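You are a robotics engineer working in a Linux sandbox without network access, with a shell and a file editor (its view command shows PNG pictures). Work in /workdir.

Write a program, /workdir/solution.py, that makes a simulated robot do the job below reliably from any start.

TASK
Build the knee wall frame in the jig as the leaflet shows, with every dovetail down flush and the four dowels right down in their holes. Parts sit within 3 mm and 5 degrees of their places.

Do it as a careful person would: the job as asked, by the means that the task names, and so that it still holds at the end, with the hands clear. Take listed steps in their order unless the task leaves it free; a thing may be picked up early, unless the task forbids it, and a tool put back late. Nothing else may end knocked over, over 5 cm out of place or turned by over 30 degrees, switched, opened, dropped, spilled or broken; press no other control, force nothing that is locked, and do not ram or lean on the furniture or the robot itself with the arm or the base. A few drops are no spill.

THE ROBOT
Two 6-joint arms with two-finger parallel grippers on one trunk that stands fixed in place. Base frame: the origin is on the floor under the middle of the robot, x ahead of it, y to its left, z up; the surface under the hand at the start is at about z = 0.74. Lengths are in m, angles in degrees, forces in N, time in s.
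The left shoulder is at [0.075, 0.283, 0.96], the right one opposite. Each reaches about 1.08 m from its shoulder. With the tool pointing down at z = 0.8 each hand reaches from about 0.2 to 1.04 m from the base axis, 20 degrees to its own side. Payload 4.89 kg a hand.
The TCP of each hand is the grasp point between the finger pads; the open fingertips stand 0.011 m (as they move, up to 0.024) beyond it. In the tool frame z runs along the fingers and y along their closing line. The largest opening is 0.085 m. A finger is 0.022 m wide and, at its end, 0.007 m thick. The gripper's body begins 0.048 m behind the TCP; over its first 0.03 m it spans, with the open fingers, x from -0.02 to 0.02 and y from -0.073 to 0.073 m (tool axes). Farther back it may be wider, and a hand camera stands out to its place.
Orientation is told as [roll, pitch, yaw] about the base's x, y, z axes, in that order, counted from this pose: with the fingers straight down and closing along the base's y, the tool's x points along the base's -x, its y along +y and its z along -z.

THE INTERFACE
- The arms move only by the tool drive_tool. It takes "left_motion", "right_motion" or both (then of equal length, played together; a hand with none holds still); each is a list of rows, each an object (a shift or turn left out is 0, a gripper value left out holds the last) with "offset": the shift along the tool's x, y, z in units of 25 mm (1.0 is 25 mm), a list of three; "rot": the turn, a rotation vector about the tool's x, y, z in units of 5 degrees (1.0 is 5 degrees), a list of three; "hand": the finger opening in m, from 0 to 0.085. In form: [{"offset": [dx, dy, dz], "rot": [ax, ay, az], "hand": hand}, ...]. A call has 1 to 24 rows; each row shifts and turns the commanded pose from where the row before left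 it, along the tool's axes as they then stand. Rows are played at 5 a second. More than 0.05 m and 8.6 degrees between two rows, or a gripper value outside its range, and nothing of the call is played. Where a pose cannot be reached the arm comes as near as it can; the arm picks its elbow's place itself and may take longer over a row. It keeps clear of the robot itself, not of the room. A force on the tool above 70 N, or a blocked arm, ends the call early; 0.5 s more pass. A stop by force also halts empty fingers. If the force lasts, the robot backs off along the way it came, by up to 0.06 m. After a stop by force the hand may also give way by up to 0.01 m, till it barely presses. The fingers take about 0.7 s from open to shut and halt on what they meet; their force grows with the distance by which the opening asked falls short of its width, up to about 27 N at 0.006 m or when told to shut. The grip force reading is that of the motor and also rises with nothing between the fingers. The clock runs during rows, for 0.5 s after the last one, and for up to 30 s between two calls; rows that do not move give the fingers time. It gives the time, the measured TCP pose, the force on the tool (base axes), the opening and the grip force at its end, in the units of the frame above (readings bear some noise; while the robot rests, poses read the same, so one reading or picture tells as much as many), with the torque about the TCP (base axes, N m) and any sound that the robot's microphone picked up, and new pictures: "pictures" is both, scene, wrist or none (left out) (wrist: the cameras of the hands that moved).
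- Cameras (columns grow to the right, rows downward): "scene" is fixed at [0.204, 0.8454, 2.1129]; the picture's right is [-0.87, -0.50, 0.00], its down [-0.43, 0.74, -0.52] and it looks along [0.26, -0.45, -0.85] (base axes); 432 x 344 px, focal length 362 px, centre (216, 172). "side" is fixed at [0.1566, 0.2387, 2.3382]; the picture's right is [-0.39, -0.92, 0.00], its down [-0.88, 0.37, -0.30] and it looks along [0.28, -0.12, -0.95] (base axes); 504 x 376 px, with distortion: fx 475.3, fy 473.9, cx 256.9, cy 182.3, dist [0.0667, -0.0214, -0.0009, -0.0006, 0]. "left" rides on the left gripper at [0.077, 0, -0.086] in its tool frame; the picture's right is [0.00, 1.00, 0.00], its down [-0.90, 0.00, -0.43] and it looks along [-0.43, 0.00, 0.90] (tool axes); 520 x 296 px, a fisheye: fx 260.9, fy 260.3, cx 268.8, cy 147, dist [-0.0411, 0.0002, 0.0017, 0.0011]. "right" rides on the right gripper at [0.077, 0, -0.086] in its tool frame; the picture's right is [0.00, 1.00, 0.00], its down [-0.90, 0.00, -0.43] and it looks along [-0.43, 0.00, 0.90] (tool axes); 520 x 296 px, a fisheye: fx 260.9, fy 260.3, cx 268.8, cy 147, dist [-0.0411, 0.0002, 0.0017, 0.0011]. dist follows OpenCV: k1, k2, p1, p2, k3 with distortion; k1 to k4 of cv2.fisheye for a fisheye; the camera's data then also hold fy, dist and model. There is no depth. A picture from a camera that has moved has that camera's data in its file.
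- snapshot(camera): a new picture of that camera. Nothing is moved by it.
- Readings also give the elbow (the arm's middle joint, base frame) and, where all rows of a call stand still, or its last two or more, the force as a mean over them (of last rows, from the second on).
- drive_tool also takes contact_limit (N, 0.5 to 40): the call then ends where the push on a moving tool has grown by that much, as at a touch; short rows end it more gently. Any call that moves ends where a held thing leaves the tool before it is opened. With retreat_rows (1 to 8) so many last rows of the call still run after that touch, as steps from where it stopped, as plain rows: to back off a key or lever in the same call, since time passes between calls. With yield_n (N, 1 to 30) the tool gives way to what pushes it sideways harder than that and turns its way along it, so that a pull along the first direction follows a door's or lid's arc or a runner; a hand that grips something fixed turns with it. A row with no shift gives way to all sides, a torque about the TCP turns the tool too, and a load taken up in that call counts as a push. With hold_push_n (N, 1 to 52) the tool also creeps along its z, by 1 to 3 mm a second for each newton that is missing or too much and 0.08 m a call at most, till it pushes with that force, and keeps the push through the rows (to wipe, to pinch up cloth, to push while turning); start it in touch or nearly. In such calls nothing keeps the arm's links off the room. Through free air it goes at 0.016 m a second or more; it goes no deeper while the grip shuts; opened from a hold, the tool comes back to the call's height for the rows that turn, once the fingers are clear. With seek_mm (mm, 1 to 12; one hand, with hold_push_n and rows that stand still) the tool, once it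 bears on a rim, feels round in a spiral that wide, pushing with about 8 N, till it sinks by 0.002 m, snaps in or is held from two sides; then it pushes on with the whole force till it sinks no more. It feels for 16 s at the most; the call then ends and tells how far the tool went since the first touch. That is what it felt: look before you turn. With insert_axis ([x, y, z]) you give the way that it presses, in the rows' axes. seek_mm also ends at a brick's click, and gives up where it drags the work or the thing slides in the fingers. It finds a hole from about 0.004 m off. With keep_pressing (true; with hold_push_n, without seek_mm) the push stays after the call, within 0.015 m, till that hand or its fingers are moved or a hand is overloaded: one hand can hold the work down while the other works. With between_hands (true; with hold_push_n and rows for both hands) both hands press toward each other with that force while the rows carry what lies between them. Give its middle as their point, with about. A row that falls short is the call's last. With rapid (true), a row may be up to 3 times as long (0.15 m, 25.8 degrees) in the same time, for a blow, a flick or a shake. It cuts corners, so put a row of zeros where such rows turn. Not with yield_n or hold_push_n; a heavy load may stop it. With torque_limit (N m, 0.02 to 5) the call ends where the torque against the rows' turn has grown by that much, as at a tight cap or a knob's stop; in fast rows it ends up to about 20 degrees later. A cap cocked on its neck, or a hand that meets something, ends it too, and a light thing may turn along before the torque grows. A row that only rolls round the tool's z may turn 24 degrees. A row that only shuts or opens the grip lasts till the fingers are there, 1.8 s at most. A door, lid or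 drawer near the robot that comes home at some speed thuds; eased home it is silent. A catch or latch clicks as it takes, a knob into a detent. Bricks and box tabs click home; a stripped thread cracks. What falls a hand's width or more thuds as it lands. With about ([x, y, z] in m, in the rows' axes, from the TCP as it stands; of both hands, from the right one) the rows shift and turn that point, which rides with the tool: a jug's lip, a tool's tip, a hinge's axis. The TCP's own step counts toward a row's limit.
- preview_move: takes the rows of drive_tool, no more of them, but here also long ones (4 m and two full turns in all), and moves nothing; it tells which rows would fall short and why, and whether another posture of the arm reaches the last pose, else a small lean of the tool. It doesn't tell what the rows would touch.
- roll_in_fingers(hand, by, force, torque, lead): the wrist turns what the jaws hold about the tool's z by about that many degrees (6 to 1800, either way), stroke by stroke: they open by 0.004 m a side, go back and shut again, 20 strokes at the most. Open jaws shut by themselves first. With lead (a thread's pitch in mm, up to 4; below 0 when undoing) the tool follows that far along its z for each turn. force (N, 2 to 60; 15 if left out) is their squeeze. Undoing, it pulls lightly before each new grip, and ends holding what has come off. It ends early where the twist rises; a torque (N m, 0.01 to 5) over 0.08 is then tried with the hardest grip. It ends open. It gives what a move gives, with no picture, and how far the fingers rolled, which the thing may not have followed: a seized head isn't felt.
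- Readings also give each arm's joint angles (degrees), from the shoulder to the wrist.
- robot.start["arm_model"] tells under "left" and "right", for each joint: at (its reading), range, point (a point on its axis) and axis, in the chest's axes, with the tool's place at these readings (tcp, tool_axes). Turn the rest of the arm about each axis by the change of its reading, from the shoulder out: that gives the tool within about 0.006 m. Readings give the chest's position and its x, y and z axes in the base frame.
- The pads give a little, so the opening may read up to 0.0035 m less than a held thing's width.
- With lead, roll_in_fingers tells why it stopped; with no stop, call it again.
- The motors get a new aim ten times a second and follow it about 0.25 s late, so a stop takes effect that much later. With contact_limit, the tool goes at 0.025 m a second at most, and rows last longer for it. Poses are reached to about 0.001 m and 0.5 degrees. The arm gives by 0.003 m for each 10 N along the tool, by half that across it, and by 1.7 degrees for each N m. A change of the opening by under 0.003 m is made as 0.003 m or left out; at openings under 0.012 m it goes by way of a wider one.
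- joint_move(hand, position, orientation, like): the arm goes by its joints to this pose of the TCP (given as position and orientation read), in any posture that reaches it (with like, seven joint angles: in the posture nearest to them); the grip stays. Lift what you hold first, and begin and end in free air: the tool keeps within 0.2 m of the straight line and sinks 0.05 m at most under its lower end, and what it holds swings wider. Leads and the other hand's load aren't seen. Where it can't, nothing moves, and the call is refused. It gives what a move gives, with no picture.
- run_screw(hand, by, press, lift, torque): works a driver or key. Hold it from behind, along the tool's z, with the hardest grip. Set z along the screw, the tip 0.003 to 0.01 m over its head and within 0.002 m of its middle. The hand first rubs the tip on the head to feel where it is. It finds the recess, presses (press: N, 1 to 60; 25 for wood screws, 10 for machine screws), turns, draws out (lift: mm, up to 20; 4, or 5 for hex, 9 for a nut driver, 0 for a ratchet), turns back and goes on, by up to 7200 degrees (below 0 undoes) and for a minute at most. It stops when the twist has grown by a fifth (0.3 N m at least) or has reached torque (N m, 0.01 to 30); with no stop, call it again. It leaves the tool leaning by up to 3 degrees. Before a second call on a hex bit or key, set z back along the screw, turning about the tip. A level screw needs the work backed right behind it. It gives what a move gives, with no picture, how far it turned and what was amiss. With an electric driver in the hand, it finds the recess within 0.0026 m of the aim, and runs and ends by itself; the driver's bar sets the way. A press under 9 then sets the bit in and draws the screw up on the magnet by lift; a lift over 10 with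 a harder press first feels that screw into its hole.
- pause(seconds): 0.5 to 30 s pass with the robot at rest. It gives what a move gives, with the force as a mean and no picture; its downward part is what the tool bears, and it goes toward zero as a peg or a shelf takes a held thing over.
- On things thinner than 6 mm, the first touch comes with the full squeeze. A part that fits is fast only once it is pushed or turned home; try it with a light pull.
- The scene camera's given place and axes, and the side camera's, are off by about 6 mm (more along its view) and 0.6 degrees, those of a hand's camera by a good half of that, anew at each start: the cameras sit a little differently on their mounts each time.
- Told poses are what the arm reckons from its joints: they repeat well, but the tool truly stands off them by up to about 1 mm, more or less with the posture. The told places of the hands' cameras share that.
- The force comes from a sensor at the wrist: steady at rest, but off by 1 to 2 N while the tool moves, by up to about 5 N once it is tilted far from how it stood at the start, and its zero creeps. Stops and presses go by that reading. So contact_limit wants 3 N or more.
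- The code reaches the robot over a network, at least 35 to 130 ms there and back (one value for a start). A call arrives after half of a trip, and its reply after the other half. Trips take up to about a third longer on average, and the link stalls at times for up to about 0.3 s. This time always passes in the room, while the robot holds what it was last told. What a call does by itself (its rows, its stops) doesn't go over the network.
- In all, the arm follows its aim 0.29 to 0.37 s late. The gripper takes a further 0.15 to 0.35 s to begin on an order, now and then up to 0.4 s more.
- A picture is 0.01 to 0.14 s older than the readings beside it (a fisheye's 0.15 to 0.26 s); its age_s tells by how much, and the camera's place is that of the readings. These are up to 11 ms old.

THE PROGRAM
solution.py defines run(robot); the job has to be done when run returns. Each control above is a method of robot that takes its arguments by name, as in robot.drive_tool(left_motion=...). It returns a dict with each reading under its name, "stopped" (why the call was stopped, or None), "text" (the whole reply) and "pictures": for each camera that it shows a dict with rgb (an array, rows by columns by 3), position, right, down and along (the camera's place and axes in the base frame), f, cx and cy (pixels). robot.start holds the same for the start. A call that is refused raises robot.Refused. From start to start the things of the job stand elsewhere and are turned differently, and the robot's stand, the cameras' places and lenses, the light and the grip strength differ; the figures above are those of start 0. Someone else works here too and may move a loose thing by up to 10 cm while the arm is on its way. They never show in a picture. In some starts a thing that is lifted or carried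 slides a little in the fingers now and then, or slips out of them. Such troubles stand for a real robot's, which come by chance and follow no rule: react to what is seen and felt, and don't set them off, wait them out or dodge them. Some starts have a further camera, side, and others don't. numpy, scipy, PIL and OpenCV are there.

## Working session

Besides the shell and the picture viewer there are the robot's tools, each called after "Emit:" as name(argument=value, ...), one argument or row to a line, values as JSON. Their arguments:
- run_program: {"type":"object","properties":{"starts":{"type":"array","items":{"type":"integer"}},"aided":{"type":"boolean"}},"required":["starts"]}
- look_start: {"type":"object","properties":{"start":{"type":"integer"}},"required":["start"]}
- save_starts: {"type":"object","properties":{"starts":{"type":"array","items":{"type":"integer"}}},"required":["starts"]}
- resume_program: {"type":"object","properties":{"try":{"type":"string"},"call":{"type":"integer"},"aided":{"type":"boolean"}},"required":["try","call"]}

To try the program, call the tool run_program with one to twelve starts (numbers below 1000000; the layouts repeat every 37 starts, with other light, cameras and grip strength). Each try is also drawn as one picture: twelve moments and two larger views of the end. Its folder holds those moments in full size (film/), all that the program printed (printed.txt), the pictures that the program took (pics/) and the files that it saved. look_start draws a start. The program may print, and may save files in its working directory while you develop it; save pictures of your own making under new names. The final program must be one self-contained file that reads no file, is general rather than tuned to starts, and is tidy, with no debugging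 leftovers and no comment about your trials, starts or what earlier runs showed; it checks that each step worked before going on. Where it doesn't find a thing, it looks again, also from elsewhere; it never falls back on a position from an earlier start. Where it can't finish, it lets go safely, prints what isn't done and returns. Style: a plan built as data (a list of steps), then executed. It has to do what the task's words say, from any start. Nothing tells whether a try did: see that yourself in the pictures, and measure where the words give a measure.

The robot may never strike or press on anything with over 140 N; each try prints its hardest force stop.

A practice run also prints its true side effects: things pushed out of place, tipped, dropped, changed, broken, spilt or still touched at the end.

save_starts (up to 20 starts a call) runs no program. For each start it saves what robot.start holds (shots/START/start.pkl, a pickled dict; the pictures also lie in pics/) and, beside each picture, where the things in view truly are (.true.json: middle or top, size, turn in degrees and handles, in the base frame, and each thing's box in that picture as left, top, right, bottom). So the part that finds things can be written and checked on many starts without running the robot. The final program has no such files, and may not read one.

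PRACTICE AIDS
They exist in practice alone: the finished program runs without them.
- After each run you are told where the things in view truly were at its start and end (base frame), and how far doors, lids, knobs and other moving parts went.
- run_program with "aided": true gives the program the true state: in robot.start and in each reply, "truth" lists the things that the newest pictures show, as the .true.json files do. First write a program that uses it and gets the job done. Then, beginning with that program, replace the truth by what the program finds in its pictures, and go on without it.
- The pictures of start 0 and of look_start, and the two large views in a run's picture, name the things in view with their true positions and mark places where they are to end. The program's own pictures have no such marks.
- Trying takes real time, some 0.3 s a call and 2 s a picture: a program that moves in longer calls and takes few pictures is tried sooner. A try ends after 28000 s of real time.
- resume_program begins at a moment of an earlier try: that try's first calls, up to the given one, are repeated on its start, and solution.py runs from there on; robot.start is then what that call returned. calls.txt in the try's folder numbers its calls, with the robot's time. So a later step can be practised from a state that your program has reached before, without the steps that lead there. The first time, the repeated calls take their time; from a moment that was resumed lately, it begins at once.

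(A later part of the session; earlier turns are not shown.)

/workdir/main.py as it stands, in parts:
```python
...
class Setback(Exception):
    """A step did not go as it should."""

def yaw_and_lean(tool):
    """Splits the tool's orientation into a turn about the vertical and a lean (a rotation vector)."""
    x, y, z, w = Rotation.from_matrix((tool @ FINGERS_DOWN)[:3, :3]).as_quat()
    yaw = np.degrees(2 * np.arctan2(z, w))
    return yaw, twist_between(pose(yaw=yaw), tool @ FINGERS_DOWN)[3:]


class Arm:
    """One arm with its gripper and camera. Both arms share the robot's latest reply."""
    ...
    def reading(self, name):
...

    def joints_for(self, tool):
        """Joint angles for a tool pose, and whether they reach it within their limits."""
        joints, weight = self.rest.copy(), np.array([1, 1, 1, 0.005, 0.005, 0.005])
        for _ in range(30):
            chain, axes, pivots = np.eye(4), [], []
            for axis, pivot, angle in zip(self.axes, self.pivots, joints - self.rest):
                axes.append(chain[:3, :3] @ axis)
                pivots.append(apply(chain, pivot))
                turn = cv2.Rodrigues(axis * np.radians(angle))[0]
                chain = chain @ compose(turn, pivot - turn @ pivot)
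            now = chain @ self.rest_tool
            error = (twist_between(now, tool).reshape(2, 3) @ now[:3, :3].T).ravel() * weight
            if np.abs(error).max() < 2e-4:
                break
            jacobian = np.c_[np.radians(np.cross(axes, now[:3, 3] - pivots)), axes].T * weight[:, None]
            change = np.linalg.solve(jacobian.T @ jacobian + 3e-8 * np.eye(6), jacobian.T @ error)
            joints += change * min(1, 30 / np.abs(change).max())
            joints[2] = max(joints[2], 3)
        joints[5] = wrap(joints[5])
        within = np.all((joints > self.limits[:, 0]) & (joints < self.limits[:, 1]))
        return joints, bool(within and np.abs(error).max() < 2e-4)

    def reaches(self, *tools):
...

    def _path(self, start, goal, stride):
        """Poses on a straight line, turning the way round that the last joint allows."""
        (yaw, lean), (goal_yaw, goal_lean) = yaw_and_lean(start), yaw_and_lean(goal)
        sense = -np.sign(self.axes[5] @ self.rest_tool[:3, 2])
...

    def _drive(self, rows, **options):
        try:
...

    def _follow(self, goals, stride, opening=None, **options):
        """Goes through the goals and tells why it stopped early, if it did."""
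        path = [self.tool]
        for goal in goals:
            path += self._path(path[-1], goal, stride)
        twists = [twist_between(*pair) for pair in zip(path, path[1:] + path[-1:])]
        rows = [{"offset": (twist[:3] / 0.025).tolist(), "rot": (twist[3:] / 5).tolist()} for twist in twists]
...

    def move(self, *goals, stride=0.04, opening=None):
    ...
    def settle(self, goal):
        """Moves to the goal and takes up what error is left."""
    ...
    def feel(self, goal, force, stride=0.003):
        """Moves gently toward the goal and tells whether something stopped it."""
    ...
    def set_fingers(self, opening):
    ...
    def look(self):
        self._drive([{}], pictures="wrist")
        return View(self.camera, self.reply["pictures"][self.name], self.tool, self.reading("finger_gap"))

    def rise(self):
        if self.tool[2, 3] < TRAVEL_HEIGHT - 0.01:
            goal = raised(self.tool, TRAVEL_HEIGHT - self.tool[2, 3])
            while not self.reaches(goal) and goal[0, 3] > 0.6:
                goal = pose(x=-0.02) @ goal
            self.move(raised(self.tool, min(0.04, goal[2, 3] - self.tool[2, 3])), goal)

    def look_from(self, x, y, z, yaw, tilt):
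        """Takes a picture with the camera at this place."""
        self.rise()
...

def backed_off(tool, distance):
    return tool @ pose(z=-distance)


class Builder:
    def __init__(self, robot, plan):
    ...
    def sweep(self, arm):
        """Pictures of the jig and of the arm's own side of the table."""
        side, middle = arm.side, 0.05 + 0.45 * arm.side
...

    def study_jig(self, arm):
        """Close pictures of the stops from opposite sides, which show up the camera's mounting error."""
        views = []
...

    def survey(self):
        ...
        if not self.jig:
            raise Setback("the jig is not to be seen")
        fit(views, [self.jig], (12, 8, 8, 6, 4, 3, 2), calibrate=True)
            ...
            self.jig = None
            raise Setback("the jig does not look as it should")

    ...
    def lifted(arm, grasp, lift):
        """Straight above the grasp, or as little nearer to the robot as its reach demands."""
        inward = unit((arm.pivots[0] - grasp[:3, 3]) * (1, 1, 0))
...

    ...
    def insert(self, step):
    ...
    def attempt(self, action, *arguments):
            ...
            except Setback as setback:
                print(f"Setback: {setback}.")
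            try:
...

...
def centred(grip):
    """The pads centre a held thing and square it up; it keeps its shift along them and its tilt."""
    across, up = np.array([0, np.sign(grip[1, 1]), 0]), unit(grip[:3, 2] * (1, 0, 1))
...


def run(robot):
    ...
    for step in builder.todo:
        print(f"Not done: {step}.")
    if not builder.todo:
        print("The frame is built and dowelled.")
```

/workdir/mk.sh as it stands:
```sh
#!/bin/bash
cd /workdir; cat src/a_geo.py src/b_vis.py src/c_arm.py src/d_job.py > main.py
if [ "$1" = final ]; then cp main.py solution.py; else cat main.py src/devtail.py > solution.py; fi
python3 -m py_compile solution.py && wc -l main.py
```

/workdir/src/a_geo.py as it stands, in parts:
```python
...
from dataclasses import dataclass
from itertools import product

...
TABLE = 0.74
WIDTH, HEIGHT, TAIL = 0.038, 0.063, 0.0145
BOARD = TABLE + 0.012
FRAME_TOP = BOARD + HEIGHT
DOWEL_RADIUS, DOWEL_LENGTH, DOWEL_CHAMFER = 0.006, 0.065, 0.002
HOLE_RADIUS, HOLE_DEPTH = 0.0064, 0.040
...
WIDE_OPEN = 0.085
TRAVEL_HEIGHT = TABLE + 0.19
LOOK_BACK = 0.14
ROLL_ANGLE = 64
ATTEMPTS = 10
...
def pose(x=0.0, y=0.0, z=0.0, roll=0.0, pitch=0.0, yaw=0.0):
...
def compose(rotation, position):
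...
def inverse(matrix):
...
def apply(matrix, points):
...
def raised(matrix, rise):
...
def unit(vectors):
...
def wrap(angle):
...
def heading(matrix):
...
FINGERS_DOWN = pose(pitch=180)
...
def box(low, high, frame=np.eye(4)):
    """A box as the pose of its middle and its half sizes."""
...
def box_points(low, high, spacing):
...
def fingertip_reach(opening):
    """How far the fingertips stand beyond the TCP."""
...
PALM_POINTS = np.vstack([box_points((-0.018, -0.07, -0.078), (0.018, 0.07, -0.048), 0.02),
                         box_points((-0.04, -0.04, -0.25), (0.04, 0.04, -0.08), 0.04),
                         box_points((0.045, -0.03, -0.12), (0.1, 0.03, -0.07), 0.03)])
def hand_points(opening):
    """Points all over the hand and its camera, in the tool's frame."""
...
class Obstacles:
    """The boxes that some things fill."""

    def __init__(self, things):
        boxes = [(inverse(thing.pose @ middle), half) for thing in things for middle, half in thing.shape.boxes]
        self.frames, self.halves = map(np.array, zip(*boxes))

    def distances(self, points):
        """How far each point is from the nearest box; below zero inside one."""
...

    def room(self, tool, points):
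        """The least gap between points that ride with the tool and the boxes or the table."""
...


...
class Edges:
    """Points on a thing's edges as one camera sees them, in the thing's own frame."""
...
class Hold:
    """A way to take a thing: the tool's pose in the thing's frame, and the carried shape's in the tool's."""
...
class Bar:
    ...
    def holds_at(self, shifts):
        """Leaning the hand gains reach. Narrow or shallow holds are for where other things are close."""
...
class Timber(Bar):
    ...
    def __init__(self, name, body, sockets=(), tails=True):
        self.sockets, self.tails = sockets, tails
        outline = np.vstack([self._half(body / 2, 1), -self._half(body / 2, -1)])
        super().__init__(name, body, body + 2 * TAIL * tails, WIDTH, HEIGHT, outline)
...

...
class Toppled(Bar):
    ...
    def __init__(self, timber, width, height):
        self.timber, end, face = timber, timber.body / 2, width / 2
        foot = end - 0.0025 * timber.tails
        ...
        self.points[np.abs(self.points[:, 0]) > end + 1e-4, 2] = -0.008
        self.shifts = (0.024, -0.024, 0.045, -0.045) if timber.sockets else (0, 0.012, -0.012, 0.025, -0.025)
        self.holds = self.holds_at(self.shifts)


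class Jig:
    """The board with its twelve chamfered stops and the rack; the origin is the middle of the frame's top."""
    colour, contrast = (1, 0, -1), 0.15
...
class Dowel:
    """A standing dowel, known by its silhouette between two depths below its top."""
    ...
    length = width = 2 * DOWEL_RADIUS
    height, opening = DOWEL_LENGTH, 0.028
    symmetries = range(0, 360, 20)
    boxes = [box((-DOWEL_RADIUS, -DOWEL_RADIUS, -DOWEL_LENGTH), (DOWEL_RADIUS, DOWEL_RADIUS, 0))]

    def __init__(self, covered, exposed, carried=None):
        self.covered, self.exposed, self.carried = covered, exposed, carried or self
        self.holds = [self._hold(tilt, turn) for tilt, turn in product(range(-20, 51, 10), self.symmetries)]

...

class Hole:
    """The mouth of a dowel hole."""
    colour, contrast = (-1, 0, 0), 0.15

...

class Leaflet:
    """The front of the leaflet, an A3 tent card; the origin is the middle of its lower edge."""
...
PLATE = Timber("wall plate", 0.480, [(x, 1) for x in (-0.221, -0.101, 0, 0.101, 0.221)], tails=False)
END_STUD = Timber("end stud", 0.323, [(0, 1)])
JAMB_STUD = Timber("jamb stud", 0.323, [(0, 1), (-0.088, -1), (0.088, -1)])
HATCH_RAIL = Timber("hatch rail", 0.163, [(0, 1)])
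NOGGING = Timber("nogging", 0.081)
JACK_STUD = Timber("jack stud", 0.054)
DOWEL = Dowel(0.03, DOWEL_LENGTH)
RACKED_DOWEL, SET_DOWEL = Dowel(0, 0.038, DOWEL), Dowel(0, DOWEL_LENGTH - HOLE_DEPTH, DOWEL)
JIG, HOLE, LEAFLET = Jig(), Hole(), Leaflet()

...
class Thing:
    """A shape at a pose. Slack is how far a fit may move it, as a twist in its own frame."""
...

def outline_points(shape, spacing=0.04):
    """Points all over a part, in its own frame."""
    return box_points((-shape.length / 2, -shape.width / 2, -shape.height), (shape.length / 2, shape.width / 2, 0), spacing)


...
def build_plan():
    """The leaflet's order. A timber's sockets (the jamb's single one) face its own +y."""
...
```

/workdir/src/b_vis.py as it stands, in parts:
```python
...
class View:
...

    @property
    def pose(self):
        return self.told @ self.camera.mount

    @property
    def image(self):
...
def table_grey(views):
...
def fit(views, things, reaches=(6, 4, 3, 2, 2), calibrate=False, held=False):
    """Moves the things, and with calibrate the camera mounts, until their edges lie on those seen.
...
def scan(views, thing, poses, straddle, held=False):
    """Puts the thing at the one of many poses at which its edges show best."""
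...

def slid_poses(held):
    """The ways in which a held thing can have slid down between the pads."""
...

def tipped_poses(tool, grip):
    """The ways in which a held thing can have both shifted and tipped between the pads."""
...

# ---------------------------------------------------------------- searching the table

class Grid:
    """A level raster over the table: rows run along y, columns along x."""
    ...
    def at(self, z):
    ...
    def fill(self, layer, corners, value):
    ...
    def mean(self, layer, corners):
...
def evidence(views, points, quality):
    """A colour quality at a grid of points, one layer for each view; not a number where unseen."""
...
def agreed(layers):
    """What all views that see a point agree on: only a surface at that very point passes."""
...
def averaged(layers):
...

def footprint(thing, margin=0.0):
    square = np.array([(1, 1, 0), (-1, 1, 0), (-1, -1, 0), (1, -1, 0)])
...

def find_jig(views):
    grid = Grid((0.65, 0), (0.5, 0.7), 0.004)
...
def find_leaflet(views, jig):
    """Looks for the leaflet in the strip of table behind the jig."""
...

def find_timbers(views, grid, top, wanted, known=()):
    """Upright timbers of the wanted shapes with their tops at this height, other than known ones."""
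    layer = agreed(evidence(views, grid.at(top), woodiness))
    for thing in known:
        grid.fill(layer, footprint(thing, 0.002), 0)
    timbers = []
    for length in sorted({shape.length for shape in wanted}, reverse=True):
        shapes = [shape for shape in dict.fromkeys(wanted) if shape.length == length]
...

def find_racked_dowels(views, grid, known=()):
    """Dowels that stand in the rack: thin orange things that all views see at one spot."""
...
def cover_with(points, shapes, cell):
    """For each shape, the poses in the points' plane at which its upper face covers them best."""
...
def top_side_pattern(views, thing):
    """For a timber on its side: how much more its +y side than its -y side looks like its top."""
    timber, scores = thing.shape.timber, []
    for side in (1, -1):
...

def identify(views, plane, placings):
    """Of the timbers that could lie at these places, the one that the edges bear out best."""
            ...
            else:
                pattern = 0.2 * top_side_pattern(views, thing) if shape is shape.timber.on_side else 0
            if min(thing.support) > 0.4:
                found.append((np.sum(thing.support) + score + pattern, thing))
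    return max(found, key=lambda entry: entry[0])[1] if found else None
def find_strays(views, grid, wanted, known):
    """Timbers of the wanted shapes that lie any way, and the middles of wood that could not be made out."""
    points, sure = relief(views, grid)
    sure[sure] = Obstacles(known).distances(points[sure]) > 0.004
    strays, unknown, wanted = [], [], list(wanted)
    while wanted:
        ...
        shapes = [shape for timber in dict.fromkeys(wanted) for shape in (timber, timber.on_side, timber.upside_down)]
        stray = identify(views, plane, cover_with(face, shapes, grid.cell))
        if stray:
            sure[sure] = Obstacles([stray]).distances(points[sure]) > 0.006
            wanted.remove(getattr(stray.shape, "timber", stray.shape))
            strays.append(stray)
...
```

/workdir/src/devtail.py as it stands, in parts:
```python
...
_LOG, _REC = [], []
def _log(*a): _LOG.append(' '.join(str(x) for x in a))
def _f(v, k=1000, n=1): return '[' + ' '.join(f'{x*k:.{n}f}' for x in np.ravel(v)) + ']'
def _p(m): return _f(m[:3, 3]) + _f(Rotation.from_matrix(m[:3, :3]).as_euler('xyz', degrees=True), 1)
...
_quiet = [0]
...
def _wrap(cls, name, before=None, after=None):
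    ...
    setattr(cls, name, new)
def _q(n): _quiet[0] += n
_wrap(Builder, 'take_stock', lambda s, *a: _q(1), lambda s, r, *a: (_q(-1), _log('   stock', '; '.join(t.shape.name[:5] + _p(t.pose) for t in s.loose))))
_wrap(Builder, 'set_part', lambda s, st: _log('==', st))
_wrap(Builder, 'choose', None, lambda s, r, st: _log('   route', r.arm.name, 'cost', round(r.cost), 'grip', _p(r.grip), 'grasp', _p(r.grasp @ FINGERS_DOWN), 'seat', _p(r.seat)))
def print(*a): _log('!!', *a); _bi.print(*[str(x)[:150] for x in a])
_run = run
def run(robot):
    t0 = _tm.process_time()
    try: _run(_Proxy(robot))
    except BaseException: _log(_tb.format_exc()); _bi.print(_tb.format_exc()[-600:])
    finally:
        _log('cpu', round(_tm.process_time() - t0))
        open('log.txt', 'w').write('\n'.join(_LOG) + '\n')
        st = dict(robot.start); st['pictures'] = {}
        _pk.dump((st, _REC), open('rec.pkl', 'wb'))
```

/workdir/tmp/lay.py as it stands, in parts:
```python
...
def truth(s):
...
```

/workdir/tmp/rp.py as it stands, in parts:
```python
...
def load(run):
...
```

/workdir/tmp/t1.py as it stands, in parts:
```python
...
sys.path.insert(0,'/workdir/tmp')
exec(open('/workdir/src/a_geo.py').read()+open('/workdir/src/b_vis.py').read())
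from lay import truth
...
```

```bash
cd /workdir && python3 - <<'E'
s=open('src/a_geo.py').read()
def rep(a,b,n=1):
    global s
    assert s.count(a)>=1,a
    s=s.replace(a,b)
rep('''        self.sockets, self.tails = sockets, tails
''','''        self.kind, self.sockets, self.tails = self, sockets, tails
''')
rep("self.timber, end, face = timber, timber.body / 2, width / 2","self.kind, end, face = timber, timber.body / 2, width / 2")
rep('''        self.shifts = (0.024, -0.024, 0.045, -0.045) if timber.sockets else (0, 0.012, -0.012, 0.025, -0.025)
        self.holds = self.holds_at(self.shifts)
''','''        shifts = (0.024, -0.024, 0.045, -0.045) if timber.sockets else (0, 0.012, -0.012, 0.025, -0.025)
        self.holds = self.holds_at(shifts)
        tips = [pose(shifts[0] * side, 0, fingertip_reach(width) - 0.011, yaw=flip) @ FINGERS_DOWN
                for side, flip in product((1, -1), (0, 180))]
        self.fingertip_holds = [Hold(0, tool, inverse(tool), width + 0.008, 0.001) for tool in tips]
''')
rep('''    def __init__(self, covered, exposed, carried=None):
        self.covered, self.exposed, self.carried = covered, exposed, carried or self
''','''    def __init__(self, covered, exposed, kind=None):
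        self.covered, self.exposed = covered, exposed
        self.kind = self.carried = kind or self
''')
rep("    height, opening = DOWEL_LENGTH, 0.028\n","    body, height, opening = length, DOWEL_LENGTH, 0.028\n")
rep('''class Hole:
''','''class LyingDowel:
    """A dowel on its side. It is taken with the hand at a slant, to be stood up in the air."""
    name, colour, contrast = "dowel", None, 0.08
    length, width, height = DOWEL_LENGTH, 2 * DOWEL_RADIUS, 2 * DOWEL_RADIUS
    boxes = [box((-length / 2, -DOWEL_RADIUS, -height), (length / 2, DOWEL_RADIUS, 0))]
    standing = pose(length / 2, 0, -DOWEL_RADIUS, pitch=90)

    def __init__(self, kind):
        self.kind = self.carried = kind
        self.whole, self.holds = Dowel(0, DOWEL_LENGTH), []
        for slant, turn, flip, opening in product((55, 45, 35), (0, 180), (0, 180), (0.028, 0.018)):
            lean = pose(pitch=slant) @ FINGERS_DOWN
            corner = lean @ pose(0.011, 0, fingertip_reach(self.width))
            tool = pose(0.016, 0, 0.0015 - self.height) @ pose(*-corner[:3, 3] * (0.6, 0, 1)) @ lean @ pose(yaw=flip)
            cost = abs(slant - 50) + (30 if opening < 0.02 else 0)
            self.holds.append(Hold(cost, pose(yaw=turn) @ tool, inverse(tool) @ self.standing, opening, 0.0005))

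    def edges(self, eye):
        edges, turn = self.whole.edges(apply(inverse(self.standing), eye)), self.standing[:3, :3].T
        return Edges(apply(self.standing, edges.points), edges.along @ turn, edges.outward @ turn,
                     edges.weight, edges.crosswise)


class Hole:
''')
rep("JIG, HOLE, LEAFLET = Jig(), Hole(), Leaflet()","LYING_DOWEL, JIG, HOLE, LEAFLET = LyingDowel(DOWEL), Jig(), Hole(), Leaflet()")
rep('''    def __init__(self, things):
        boxes = [(inverse(thing.pose @ middle), half) for thing in things for middle, half in thing.shape.boxes]
        self.frames, self.halves = map(np.array, zip(*boxes))
''','''    def __init__(self, things, berth=0.0):
        boxes = [(inverse(thing.pose @ middle), half + (berth, berth, 0))
                 for thing in things for middle, half in thing.shape.boxes]
        self.frames, self.halves = map(np.array, zip(*boxes))
''')
rep('"""The boxes that some things fill."""','"""The boxes that some things fill, widened by a berth."""')
rep('''def outline_points(shape, spacing=0.04):
    """Points all over a part, in its own frame."""
    return box_points((-shape.length / 2, -shape.width / 2, -shape.height), (shape.length / 2, shape.width / 2, 0), spacing)
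''','''def bulk(shape, inset=0.0):
    """Points all through a part, in its own frame."""
    middle, half = shape.boxes[0]
    return apply(middle, box_points(inset - half, half - inset, 0.03))


def level_under(thing):
    """The height of the table or of the board if the thing lies flat on it, else None."""
    corners = footprint(thing)[:, 2] - thing.shape.height
    return next((level for level in (TABLE, BOARD) if np.abs(corners - level).max() < 0.004), None)


def footprint(thing, margin=0.0):
    square = np.array([(1, 1, 0), (-1, 1, 0), (-1, -1, 0), (1, -1, 0)])
    return apply(thing.pose, square * (thing.shape.length / 2 + margin, thing.shape.width / 2 + margin, 0))
''')
open('src/a_geo.py','w').write(s)

s=open('src/b_vis.py').read()
a=s.index('def footprint'); b=s.index('def find_jig'); s=s[:a]+s[b:]
rep("timber, scores = thing.shape.timber, []","timber, scores = thing.shape.kind, []")
rep("shape is shape.timber.on_side","shape is shape.kind.on_side")
rep('wanted.remove(getattr(stray.shape, "timber", stray.shape))','wanted.remove(stray.shape.kind)')
rep('def identify(views, plane, placings):','def identify(views, plane, placings, obstacles):')
rep('''            if min(thing.support) > 0.4:
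''','''            if min(thing.support) > 0.45 and obstacles.room(thing.pose, bulk(shape, 0.016)) > 0.002:
''')
rep('''    sure[sure] = Obstacles(known).distances(points[sure]) > 0.004
''','''    sure[sure] = Obstacles(known).distances(points[sure]) > 0.004
''')
rep("cover_with(face, shapes, grid.cell))","cover_with(face, shapes, grid.cell), Obstacles(known + strays))")
s+='''

def find_lying_dowels(views, grid, known):
    """Dowels that lie on the table, the board or the frame."""
    found = []
    for level in (TABLE, BOARD, FRAME_TOP):
        layer = averaged(evidence(views, grid.at(level + DOWEL_RADIUS), orangeness)).astype(np.float32)
        for turn in range(0, 180, 6):
            stencil = Grid((0, 0), (0.045, 0.045), grid.cell)
            core, rim = np.zeros((2, *stencil.xy.shape[:2]), np.float32)
            stencil.fill(rim, footprint(Thing(LYING_DOWEL, pose(yaw=turn)), 0.009), 1)
            stencil.fill(rim, footprint(Thing(LYING_DOWEL, pose(yaw=turn)), 0.003), 0)
            stencil.fill(core, footprint(Thing(LYING_DOWEL, pose(yaw=turn)), -0.003), 1)
            _, score, _, (column, row) = cv2.minMaxLoc(cv2.filter2D(layer, -1, core / core.sum() - rim / rim.sum()))
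            found.append((score, *grid.xy[row, column], level + LYING_DOWEL.height, turn))
    for score, x, y, z, turn in sorted(found, reverse=True)[:4]:
        dowel = Thing(LYING_DOWEL, pose(x, y, z, yaw=turn), (0.004, 0.004, 1e-5, 0.01, 0.01, 6))
        fit(views, [dowel], (4, 3, 2, 2))
        if score > 0.4 and min(dowel.support) > 0.4 and Obstacles(known).room(dowel.pose, bulk(LYING_DOWEL, 0.005)) > 0:
            return [dowel]
    return []
'''
open('src/b_vis.py','w').write(s)

s=open('src/c_arm.py').read()
rep('''        """Joint angles for a tool pose, and whether they reach it within their limits."""''','''        """Joint angles for a tool pose, and whether they reach it within their limits, the wrist well up."""''')
rep('''        return joints, bool(within and np.abs(error).max() < 2e-4)''','''        return joints, bool(within and np.abs(error).max() < 2e-4 and np.min(pivots, axis=0)[2] > LOWEST_WRIST)''')
rep("    def _path(self, start, goal, stride):","    def _line(self, start, goal, stride):")
rep('''    def _drive(self''','''    def path(self, goals, stride):
        poses = [self.tool]
        for goal in goals:
            poses += self._line(poses[-1], goal, stride)
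        return poses

    def _drive(self''')
rep('''        path = [self.tool]
        for goal in goals:
            path += self._path(path[-1], goal, stride)
        twists''','''        path = self.path(goals, stride)
        twists''')
a=s.index('    def rise(self)')
s=s[:a]+'''    def rise(self):
        """Draws the empty hand back along its fingers and takes it up, drawn in where its reach demands."""
        if self.tool[2, 3] < TRAVEL_HEIGHT - 0.01:
            clear = backed_off(self.tool, min(0.05, TRAVEL_HEIGHT - self.tool[2, 3]))
            goal = raised(clear, TRAVEL_HEIGHT - clear[2, 3])
            while not self.reaches(goal) and goal[0, 3] > 0.6:
                goal = pose(x=-0.02) @ goal
            self.move(clear, goal)
'''
rep('''def yaw_and_lean''','''def backed_off(tool, distance):
    return tool @ pose(z=-distance)


def yaw_and_lean''')
rep('''    def joints_for''','''    @property
    def upward_force(self):
        return self.reading("contact_force")[2]

    def joints_for''')
open('src/c_arm.py','w').write(s)
s=open('src/a_geo.py').read()
rep("LOOK_BACK = 0.14\n","LOWEST_WRIST = TABLE + 0.12\nLOOK_BACK = 0.14\n")
rep("from itertools import product","from itertools import islice, product")
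open('src/a_geo.py','w').write(s)
E
cat > src/d_job.py <<'E'


# ---------------------------------------------------------------- planning

@dataclass(eq=False)
class Route:
    """How to bring a part to a place. The seat is the carried shape's pose there."""
    cost: float
    arm: Arm
    part: Thing
    hold: Hold
    seat: np.ndarray = None
    grip: np.ndarray = None
    origin: np.ndarray = None
    setbacks: int = 0

    @property
    def shape(self):
        return self.part.shape.carried

    @property
    def grasp(self):
        return self.part.pose @ self.hold.tool

    @property
    def held(self):
        """Where the part is now."""
        return self.arm.tool @ self.grip

    def tool_for(self, matrix):
        return matrix @ inverse(self.grip)


def awkwardness(tool):
    """Least when the hand's camera is on the robot's side."""
    return abs(wrap(heading(tool) + 180)) / 40


class Bench:
    """What is known to be on the table, and the ways to move it."""

    def __init__(self, arms):
        self.arms, self.jig, self.leaflet, self.bounds = arms, None, None, None
        self.loose, self.placed, self.failed = [], [], Counter()

    def things(self, without=None):
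        return [self.jig, self.leaflet] + self.placed + [part for part in self.loose if part is not without]

    def seat(self, step):
        rise = DOWEL_LENGTH - HOLE_DEPTH if step.shape is DOWEL else 0
        return self.jig.pose @ pose(step.x, step.y, rise, yaw=step.yaw)

    def lift(self, part, matrix):
        """How far the part has to rise from this pose to pass over all the others."""
        shape = part.shape.carried
        tops = [footprint(other)[:, 2].max() for other in self.loose if other is not part]
        return max(tops + [FRAME_TOP]) + (0.04 if shape is DOWEL else 0.022) - apply(matrix, bulk(shape))[:, 2].min()

    def clears_leaflet(self, tool, points):
        return not self.leaflet or Obstacles([self.leaflet]).distances(apply(tool, points)).min() > 0.008

    def has_room(self, tool, hold, obstacles):
        """Whether the open hand can come to this pose along its fingers."""
        points = hand_points(hold.opening)
        return (all(obstacles.room(backed_off(tool, back), points) > hold.margin for back in (0, 0.02, 0.05))
                and self.clears_leaflet(tool, points))

    @staticmethod
    def lifted(arm, grasp, lift):
        """Straight above the grasp, or as little nearer to the robot as its reach demands."""
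        inward = unit((arm.pivots[0] - grasp[:3, 3]) * (1, 1, 0))
        goals = [pose(*inward * nearer) @ raised(grasp, lift) for nearer in (0, 0.015, 0.03)]
        return next((goal for goal in goals if arm.reaches(goal)), goals[-1])

    def takes(self, part, holds):
        """Yields the ways in which an arm can take the part up, the plainest first."""
        obstacles, routes = Obstacles(self.things(without=part)), []
        for arm, hold in product(self.arms, holds):
            grasp = part.pose @ hold.tool
            stretch = np.linalg.norm(grasp[:3, 3] - 0.249 * grasp[:3, 2] - arm.pivots[0])
            if stretch < 0.97:
                routes.append(Route(hold.cost + self.failed[hold] + 20 * stretch + awkwardness(grasp), arm, part, hold))
        for route in sorted(routes, key=lambda route: route.cost):
            arm, grasp = route.arm, route.grasp
            if self.has_room(grasp, route.hold, obstacles) and arm.reaches(grasp, backed_off(grasp, LOOK_BACK)):
                lift = self.lift(part, grasp @ route.hold.grip)
                if arm.reaches(raised(grasp, 0.02), self.lifted(arm, grasp, lift)):
                    yield route

    def ending_at(self, route, seats):
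        """The route with the handiest of these seats that its arm can set the part in, or None."""
        obstacles, tool_in_part = Obstacles(self.things(without=route.part)), inverse(route.hold.grip)
        for seat in sorted(seats, key=lambda seat: awkwardness(seat @ tool_in_part)):
            tool = seat @ tool_in_part
            above = raised(tool, self.lift(route.part, seat))
            if (self.has_room(tool, route.hold, obstacles) and self.clears_leaflet(above, PALM_POINTS)
                    and route.arm.reaches(above, tool, backed_off(tool, LOOK_BACK))):
                haul = np.linalg.norm(seat[:2, 3] - route.part.pose[:2, 3])
                swing = abs(wrap(heading(tool) - heading(route.grasp)))
                return Route(route.cost + 20 * haul + swing / 30, route.arm, route.part, route.hold, seat)
        return None

    def route(self, part, step):
        seats = [self.seat(step) @ pose(yaw=turn) for turn in step.shape.symmetries]
        routes = (self.ending_at(route, seats) for route in islice(self.takes(part, part.shape.holds), 150))
        return next(filter(None, routes), None)

    def has_floor(self, part):
        """Whether the part lies flat, with free floor beside it to roll it over on and take it again."""
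        shape, level = part.shape, level_under(part)
        if level is None:
            return False
        near = -shape.width / 2 - (shape.height if isinstance(shape, Toppled) else 0)
        floor = box_points((-shape.length / 2, near, -shape.height), (shape.length / 2, shape.width / 2, -shape.height), 0.015)
        around, under = apply(part.pose, floor), apply(part.pose, floor * (0.6, 1, 1))
        if np.any(around[:, :2] < self.bounds[0]) or np.any(around[:, :2] > self.bounds[1]):
            return False
        if level == BOARD and Obstacles([self.jig]).distances(under - (0, 0, 0.006)).max() > 0:
            return False
        return Obstacles(self.things(without=part), 0.024).distances(around + (0, 0, 0.006)).min() > 0

    def rolling(self, part):
        """A way to roll a toppled timber over where it lies, or None."""
        if not self.has_floor(part):
            return None
        obstacles = Obstacles(self.things(without=part), 0.008)
        for route in self.takes(part, part.shape.fingertip_holds):
            tools = rolled(route.grasp, part)[::4]
            tools += [backed_off(tools[-1], 0.07), raised(backed_off(tools[-1], 0.07), 0.1)]
            points = hand_points(part.shape.width)
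            if all(obstacles.room(tool, points) > 0.0005 for tool in tools) and route.arm.reaches(*tools):
                return route
        return None

    def way_aside(self, part):
        """A route to a free place, from which the part can be set upright if it is not."""
        takes = list(islice(self.takes(part, part.shape.holds), 8))
        places = box_points((0.4, self.bounds[0][1]), (0.8, self.bounds[1][1]), 0.025) if takes else []
        lying = part.pose
        try:
            for x, y in sorted(places, key=lambda place: np.linalg.norm(place - lying[:2, 3])):
                for level, yaw in product((TABLE, BOARD), range(0, 360, 15)):
                    part.pose = seat = pose(x, y, level + part.shape.height, yaw=yaw)
                    fits = self.rolling(part) if isinstance(part.shape, Toppled) else level == TABLE and self.has_floor(part)
                    part.pose = lying
                    route = next(filter(None, (self.ending_at(take, [seat]) for take in takes)), None) if fits else None
                    if route:
                        return route
        finally:
            part.pose = lying
        return None


def rolled(tool, part):
    """The tool's poses as it rolls the part over its lower edge on the -y side."""
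    edge = part.pose @ pose(0, -part.shape.width / 2, -part.shape.height)
    return [edge @ pose(roll=angle) @ inverse(edge) @ tool for angle in np.linspace(0, ROLL_ANGLE, 13)]


def centred(grip):
    """The pads centre a held thing and square it up; it keeps its shift along them and its tilt."""
    across, up = np.array([0, np.sign(grip[1, 1]), 0]), unit(grip[:3, 2] * (1, 0, 1))
    return compose(np.c_[np.cross(across, up), across, up], grip[:3, 3] * (1, 0, 1))


def is_seated(shape, matrix, seat):
    ends = np.array([(k * shape.length / 2, 0, 0) for k in (1, -1)])
    error = np.abs(apply(matrix, ends) - apply(seat, ends)).max(axis=0)
    return error[:2].max() < 0.004 and error[2] < 0.003


# ---------------------------------------------------------------- the job

class Builder:
    def __init__(self, robot, plan):
        reply = dict(robot.start)
        self.arms = [Arm(robot, name, reply) for name in ("right", "left")]
        self.bench, self.todo, self.leads, self.carrying = Bench(self.arms), list(plan), [], None

    # Getting about

    def travel(self, arm, goal, opening=None):
        """Goes straight to the goal, or by way of places nearer to the robot if the leaflet or the reach demands."""
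        points, route = hand_points(WIDE_OPEN), self.carrying
        if route and route.arm is arm:
            points = np.vstack([points, apply(route.grip, bulk(route.shape))])
        else:
            arm.rise()
        for limit in (2, 0.85, 0.78, 0.7, 0.62, 0.54):
            goals = [pose(x=limit - tool[0, 3]) @ tool for tool in (arm.tool, goal) if tool[0, 3] > limit] + [goal]
            path = arm.path(goals, 0.04)[1:-1]
            if all(self.bench.clears_leaflet(tool, points) for tool in path) and arm.reaches(*path):
                break
        arm.move(*goals, stride=0.03 if route else 0.04, opening=opening)

    def park(self, arm):
        goal = pose(0.35, 0.62 * arm.side, 1.1) @ FINGERS_DOWN
        if np.linalg.norm(arm.tool[:3, 3] - goal[:3, 3]) > 0.03:
            self.travel(arm, goal)

    def use(self, arm):
        for other in self.arms:
            if other is not arm:
                self.park(other)
        return arm

    def look_from(self, arm, tool):
        self.travel(self.use(arm), tool, WIDE_OPEN)
        return arm.look()

    # Finding things

    def sweep(self, arm):
        """Pictures of the jig and of the arm's own side of the table."""
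        side, middle = arm.side, 0.05 + 0.45 * arm.side
        stations = [(0.55, 0.05 + 0.1 * side, 1.24, 0, 20), (0.72, middle - 0.16 * side, 1.2, 0, 0),
                    (0.72, middle + 0.1 * side, 1.2, 0, 5), (0.65, middle - 0.05 * side, 1.15, 0, 20),
                    (0.45, middle + 0.18 * side, 1.22, 0, 15), (0.42, middle - 0.1 * side, 1.22, 0, 20),
                    (0.62, middle - 0.05 * side, 1.15, 90 * side, 15)]
        views = [self.look_from(arm, camera_at(*station)) for station in stations]
        arm.camera.grey = table_grey(views)
        return views

    def study_jig(self, arm):
        """Close pictures of the stops from opposite sides, which show up the camera's mounting error."""
        views = []
        for x, yaws in ((-0.181, (90, -90)), (0.181, (-90, 90))):
            x, y, _ = apply(self.bench.jig.pose, (x, 0.19 * arm.side, 0))
            views += [self.look_from(arm, camera_at(x, y - 0.077 * np.sign(yaw), 1.0, yaw, 5)) for yaw in yaws]
        return views

    def survey(self):
        bench, views = self.bench, []
        bench.jig = None
        for arm in self.arms:
            views += self.sweep(arm)
            bench.jig = bench.jig or find_jig(views)
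            if bench.jig:
                views += self.study_jig(arm)
        if not bench.jig:
            raise Setback("the jig is not to be seen")
        fit(views, [bench.jig], (12, 8, 8, 6, 4, 3, 2), calibrate=True)
        grid = Grid((0.72, 0.03), (0.5, 0.87))
        timbers = find_timbers(views, grid, [step.shape for step in self.todo if step.shape is not DOWEL])
        fit(views, [bench.jig] + timbers, (4, 3, 2, 2, 2), calibrate=True)
        if min(bench.jig.support) < 0.6:
            raise Setback("the jig does not look as it should")
        bench.loose = timbers + find_racked_dowels(views, grid, timbers)
        bench.leaflet = find_leaflet(views, bench.jig)
        covered = np.vstack([apply(bench.jig.pose, JIG.points)] + [footprint(part) for part in bench.loose])
        bench.bounds = covered[:, :2].min(axis=0), covered[:, :2].max(axis=0)

    def missing(self):
        return Counter(step.shape for step in self.todo) - Counter(part.shape.kind for part in self.bench.loose)

    def stations(self, arm, site, height, yaws):
        """Tool poses round a spot from which the camera looks at it."""
        for yaw in yaws:
            tools = (pose(site[0] - nearer, site[1], height, yaw=yaw) @ pose(-0.04) @ FINGERS_DOWN
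                     for nearer in np.arange(0, 0.3, 0.04))
            yield from islice((tool for tool in tools if arm.reaches(tool)
                               and self.bench.clears_leaflet(tool, hand_points(WIDE_OPEN))), 1)

    def inspect(self, site):
        """Looks at a spot from all round for what is missing; returns spots that need a closer look."""
        bench, arm = self.bench, self.arms[int(site[1] > 0)]
        views = [self.look_from(arm, tool) for tool in self.stations(arm, site, 1.02, range(-150, 151, 50))]
        for part in [part for part in bench.loose if np.linalg.norm(part.pose[:2, 3] - site[:2]) < 0.2]:
            if not self.still_there(views, part):
                bench.loose.remove(part)
        grid, unknown = Grid(site[:2], (0.3, 0.3)), []
        timbers = [shape for shape in self.missing().elements() if shape is not DOWEL]
        if timbers:
            strays, unknown = find_strays(views, grid, timbers, bench.things())
            bench.loose += [levelled(views, stray) for stray in strays]
        if self.missing()[DOWEL]:
            dowels = find_racked_dowels(views, grid, bench.loose + bench.placed)
            bench.loose += dowels or find_lying_dowels(views, grid, bench.things())
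        return [spot for spot in unknown if np.linalg.norm((spot - site)[:2]) > 0.06]

    @staticmethod
    def still_there(views, part):
        """Brings the part's pose up to date, unless it is gone. Its edges are weaker among other wood."""
        seen = Thing(part.shape, part.pose)
        fit(views, [seen], (8, 6, 4, 3, 2, 2))
        needed = (0.65, 0.65) if level_under(part) == TABLE and part.shape.kind is not DOWEL else (0.45, 0.3)
        if np.any(seen.support < np.array(needed)):
            return False
        part.pose = seen.pose
        return True

    def track_down(self, step):
        """Follows up where things went astray, then the rest of the table if the step's part is missing."""
        leads, self.leads = self.leads, []
        last = leads[-1] if leads else self.bench.jig.pose[:3, 3]
        everywhere = apply(self.bench.jig.pose, list(product((-0.08, 0.22), (-0.52, -0.18, 0.18, 0.52), (0,))))
        for site in leads + sorted(everywhere, key=lambda site: np.linalg.norm(site - last)):
            if self.missing()[step.shape] or (self.missing() and any(site is lead for lead in leads)):
                for spot in self.inspect(site)[:2]:
                    if self.missing()[step.shape]:
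                        self.inspect(spot)

    # Handling a part

    def grasp(self, route):
        arm, part, hold = self.use(route.arm), route.part, route.hold
        self.travel(arm, backed_off(route.grasp, LOOK_BACK), hold.opening)
        if not self.still_there([arm.look()], part):
            self.lose(part, part.pose[:3, 3])
            raise Setback(f"the {part.shape.name} is no longer where it was")
        arm.settle(backed_off(route.grasp, 0.045))
        if arm.feel(route.grasp, 8 if hold.margin > 0 else 15, stride=0.005):
            self.bench.failed[hold] += 20
            self.lose(part, part.pose[:3, 3])
            raise Setback(f"the fingers met something on the way to the {part.shape.name}")
        arm.set_fingers(0)
        self.carrying, route.origin = route, route.grasp @ hold.grip
        route.grip = centred(inverse(arm.tool) @ route.origin)
        self.check_hold()
        if route.shape is not DOWEL and not self.measure_grip(arm.look()):
            self.bench.failed[hold] += 20
            self.release()
            raise Setback(f"the {part.shape.name} is not in the fingers as it should be")

    def lose(self, part, site):
        self.bench.loose.remove(part)
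        self.leads.append(site)

    def holds_part(self):
        return abs(self.carrying.arm.reading("finger_gap") - self.carrying.shape.width) < 0.004

    def check_hold(self):
        if not self.holds_part():
            raise Setback(f"the {self.carrying.shape.name} is not in the fingers")

    def measure_grip(self, view):
        """Finds how the part sits in the fingers, and tells whether it could be made out."""
        route = self.carrying
        self.check_hold()
        held = find_held(view, route.shape, route.grip)
        if held:
            route.grip = centred(inverse(view.tool) @ held.pose)
        return bool(held)

    def lift(self):
        route = self.carrying
        start, lift = route.arm.tool, self.bench.lift(route.part, route.held)
        if lift > 0.005:
            route.arm.move(raised(start, min(lift, 0.03)), stride=0.01)
            self.check_hold()
            route.arm.move(self.bench.lifted(route.arm, start, lift), stride=0.02)
        self.check_hold()

    def bring(self):
        """Carries the part to its seat and lowers it in; tells whether it went right down."""
        route, arm, shape = self.carrying, self.carrying.arm, self.carrying.shape
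        self.lift()
        above = raised(route.seat, self.bench.lift(route.part, route.seat))
        if shape is DOWEL:
            above = above @ pose(*-0.025 * unit(inverse(route.grip)[:3, 0] * (1, 1, 0)))
        self.travel(arm, route.tool_for(above))
        view = arm.look()
        self.measure_grip(view)
        if shape is DOWEL and route.seat is not route.origin:
            route.seat = find_hole(view, route.seat)
        clear = {DOWEL: HOLE_DEPTH, PLATE: 0.025}.get(shape, HEIGHT) + 0.009
        arm.settle(route.tool_for(raised(route.seat, min(clear, above[2, 3] - route.seat[2, 3]))))
        self.lower()
        if shape is DOWEL:
            return route.held[2, 3] - route.seat[2, 3] < HOLE_DEPTH - 0.018
        self.measure_grip(arm.look())
        return is_seated(shape, route.held, route.seat)

    def lower(self):
        """Lowers the part until something bears it; a brush in passing does not count."""
        route, arm = self.carrying, self.carrying.arm
        goal, free = route.tool_for(raised(route.seat, -0.004)), arm.upward_force
        for _ in range(4):
            touched = arm.feel(goal, route.shape.push)
            self.check_hold()
            if not touched or arm.upward_force - free > 0.6 * route.shape.push or arm.tool[2, 3] < goal[2, 3] + 0.006:
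                return

    def release(self):
        """Lets go and draws back. The part then counts as astray until it has been seen."""
        route, self.carrying = self.carrying, None
        self.lose(route.part, route.held[:3, 3])
        route.arm.set_fingers(route.hold.opening)
        route.arm.move(backed_off(route.arm.tool, 0.04), backed_off(route.arm.tool, LOOK_BACK), stride=0.02)

    def put_back(self):
        self.carrying.seat = self.carrying.origin
        self.bring()
        self.release()

    # Setting things right

    def roll_over(self, route):
        """Rolls a toppled timber over its edge, past the point of balance, and eases it down."""
        arm, shape = route.arm, route.shape
        self.grasp(route)
        tools = rolled(arm.tool, route.part)
        arm.move(*(raised(tool, 0.002) for tool in tools), stride=0.01)
        arm.feel(raised(tools[-1], -0.002), 4, stride=0.0005)
        self.carrying = None
        self.lose(route.part, arm.tool[:3, 3])
        arm.set_fingers(shape.width + 0.004)
        arm.move(backed_off(arm.tool, 0.07), stride=0.004)
        arm.move(raised(arm.tool, 0.1))

    def sort_out(self, part):
        """One move toward having the part upright and free."""
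        route = self.bench.rolling(part) if isinstance(part.shape, Toppled) else None
        if route:
            self.roll_over(route)
            return
        route = self.bench.way_aside(part)
        if not route:
            self.lose(part, part.pose[:3, 3])
            raise Setback(f"there is no way to take the {part.shape.name} from where it lies")
        self.grasp(route)
        self.bring()
        self.release()

    def choose(self, step, parts):
        """The route for this step, such that the part's twin can still be set as well."""
        twins = [other for other in self.todo if other is not step and other.shape is step.shape]
        routes = [route for route in (self.bench.route(part, step) for part in parts) if route]
        if len(routes) == 2 and len(twins) == 1:
            for route in routes:
                rest = self.bench.route(parts[route.part is parts[0]], twins[0])
                route.cost += rest.cost if rest else 1000
        return min(routes, key=lambda route: route.cost, default=None)

    def prepare(self, step):
        """Deals with what has fallen or shifted, and returns the step's route; None if its part is in already."""
        bench, seats = self.bench, [self.bench.seat(step) @ pose(yaw=turn) for turn in step.shape.symmetries]
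        for _ in range(ATTEMPTS):
            self.track_down(step)
            parts = [part for part in bench.loose if part.shape.kind is step.shape]
            if not parts:
                raise Setback(f"no {step.shape.name} is to be seen")
            for part, seat in product(parts, seats):
                if part.shape is step.shape and is_seated(part.shape, part.pose, seat):
                    bench.loose.remove(part)
                    return None
            stray = max(filter(is_astray, bench.loose), key=lambda part: part.pose[2, 3], default=None)
            if stray and stray.shape.carried is not step.shape:
                self.sort_out(stray)
                continue
            route = self.choose(step, [stray] if stray else parts)
            if route:
                return route
            if step.shape is DOWEL:
                self.lose(stray or parts[0], (stray or parts[0]).pose[:3, 3])
                raise Setback("there is no way to take the dowel to its hole")
            self.sort_out(stray or parts[0])
        raise Setback(f"the {step.shape.name} cannot be got ready")

    # The steps

    def dowel_rise(self, arm, seat):
        """How far the dowel in this hole stands proud of its place; None if none is seen there."""
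        tools = self.stations(arm, seat[:3, 3], seat[2, 3] + 0.09, sorted(range(-120, 121, 30), key=abs))
        tools = sorted(tools, key=lambda tool: round(np.linalg.norm((tool @ pose(-0.04) - seat)[:2, 3]), 2))
        views, dowel = [self.look_from(arm, tools[0])], Thing(SET_DOWEL, seat, (0.001, 0.001, 0.004) + (1e-5,) * 3)
        scan(views, dowel, [raised(seat, rise) for rise in np.arange(-0.002, HOLE_DEPTH, 0.001)], 0.0012)
        fit(views, [dowel], (3, 2, 2))
        return dowel.pose[2, 3] - seat[2, 3] if min(dowel.support) > 0.5 else None

    def confirm(self, step, route):
        """Checks the part that has been let go, and presses a dowel that stands proud home."""
        arm, seat = route.arm, route.seat
        if step.shape is DOWEL:
            rise = self.dowel_rise(arm, seat)
            if rise is not None and rise > 0.002:
                self.press_down(route, rise)
                rise = self.dowel_rise(arm, seat)
            in_place = rise is not None and rise < 0.003
        else:
            seen = Thing(step.shape, seat, (0.001, 0.001, 0.005, 0.3, 1, 0.5))
            fit([arm.look()], [seen], (4, 3, 2, 2))
            in_place = seen.support[0] > 0.8 and abs(seen.pose[2, 3] - seat[2, 3]) < 0.004
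        if not in_place:
            raise Setback(f"the {step.shape.name} is not seen in its place")
        self.leads.pop()

    def press_down(self, route, rise):
        """Presses on the top of a set dowel with the shut fingertips."""
        turned = route.tool_for(route.seat)[:3, :3]
        tool = backed_off(compose(turned, route.seat[:3, 3]), fingertip_reach(0))
        self.travel(route.arm, raised(tool, rise + 0.05), 0)
        route.arm.settle(raised(tool, rise + 0.01))
        route.arm.feel(raised(tool, -0.002), 15)
        route.arm.move(raised(route.arm.tool, 0.05))

    def set_part(self, step):
        if not self.carrying:
            route = self.prepare(step)
            if route is None:
                return
            self.grasp(route)
        route = self.carrying
        if not self.bring():
            raise Setback(f"the {step.shape.name} did not go right down")
        self.release()
        self.confirm(step, route)

    def recover(self, step):
        """Notes where a part slipped out; a part still held gets one more try, then a fresh grasp."""
        route = self.carrying
        if not route:
            return
        route.arm.set_fingers(0)
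        route.setbacks += 1
        if not self.holds_part():
            self.carrying = None
            self.lose(route.part, route.arm.tool[:3, 3])
            route.arm.set_fingers(route.hold.opening)
        elif route.setbacks > 4:
            self.release()
        elif route.setbacks > 2 or route.shape is not step.shape or not self.is_bound_for(route, step):
            self.bench.failed[route.hold] += 20
            self.put_back()

    def is_bound_for(self, route, step):
        return route.seat is not None and np.linalg.norm((route.seat - self.bench.seat(step))[:3, 3]) < 0.005

    def attempt(self, step):
        self.bench.failed.clear()
        for _ in range(ATTEMPTS):
            try:
                self.set_part(step)
                return True
            except Setback as setback:
                print(f"Setback: {setback}.")
            while self.carrying and not succeeds(self.recover, step):
                pass
        return False

    def build(self):
        if any(succeeds(self.survey) for _ in range(3)):
            while self.todo and self.attempt(self.todo[0]):
                step = self.todo.pop(0)
                self.bench.placed.append(Thing(step.shape, self.bench.seat(step)))
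        if self.carrying and not succeeds(self.put_back) and self.carrying:
            succeeds(self.release)
        for arm in self.arms:
            succeeds(self.park, arm)


def succeeds(action, *arguments):
    try:
        action(*arguments)
        return True
    except Setback as setback:
        print(f"Setback: {setback}.")
        return False


def is_astray(part):
    """Anything but upright on the table or in the rack."""
    return part.shape is not RACKED_DOWEL and not (isinstance(part.shape, Timber) and level_under(part) == TABLE)


def camera_at(x, y, z, yaw, tilt):
    """The tool pose that has the hand's camera at this place."""
    return pose(x, y, z, pitch=tilt, yaw=yaw) @ FINGERS_DOWN @ pose(-0.077, 0, 0.086)


def run(robot):
    builder = Builder(robot, build_plan())
    builder.build()
    for step in builder.todo:
        print(f"Not done: {step}.")
    if not builder.todo:
        print("The frame is built and dowelled.")
E
python3 - <<'E'
s=open('/workdir/src/b_vis.py').read()
def rep(a,b):
    global s
    assert s.count(a)==1,a
    s=s.replace(a,b)
a=s.index('def slid_poses'); b=s.index('def tipped_poses')
s=s[:a]+s[b:]
rep('''

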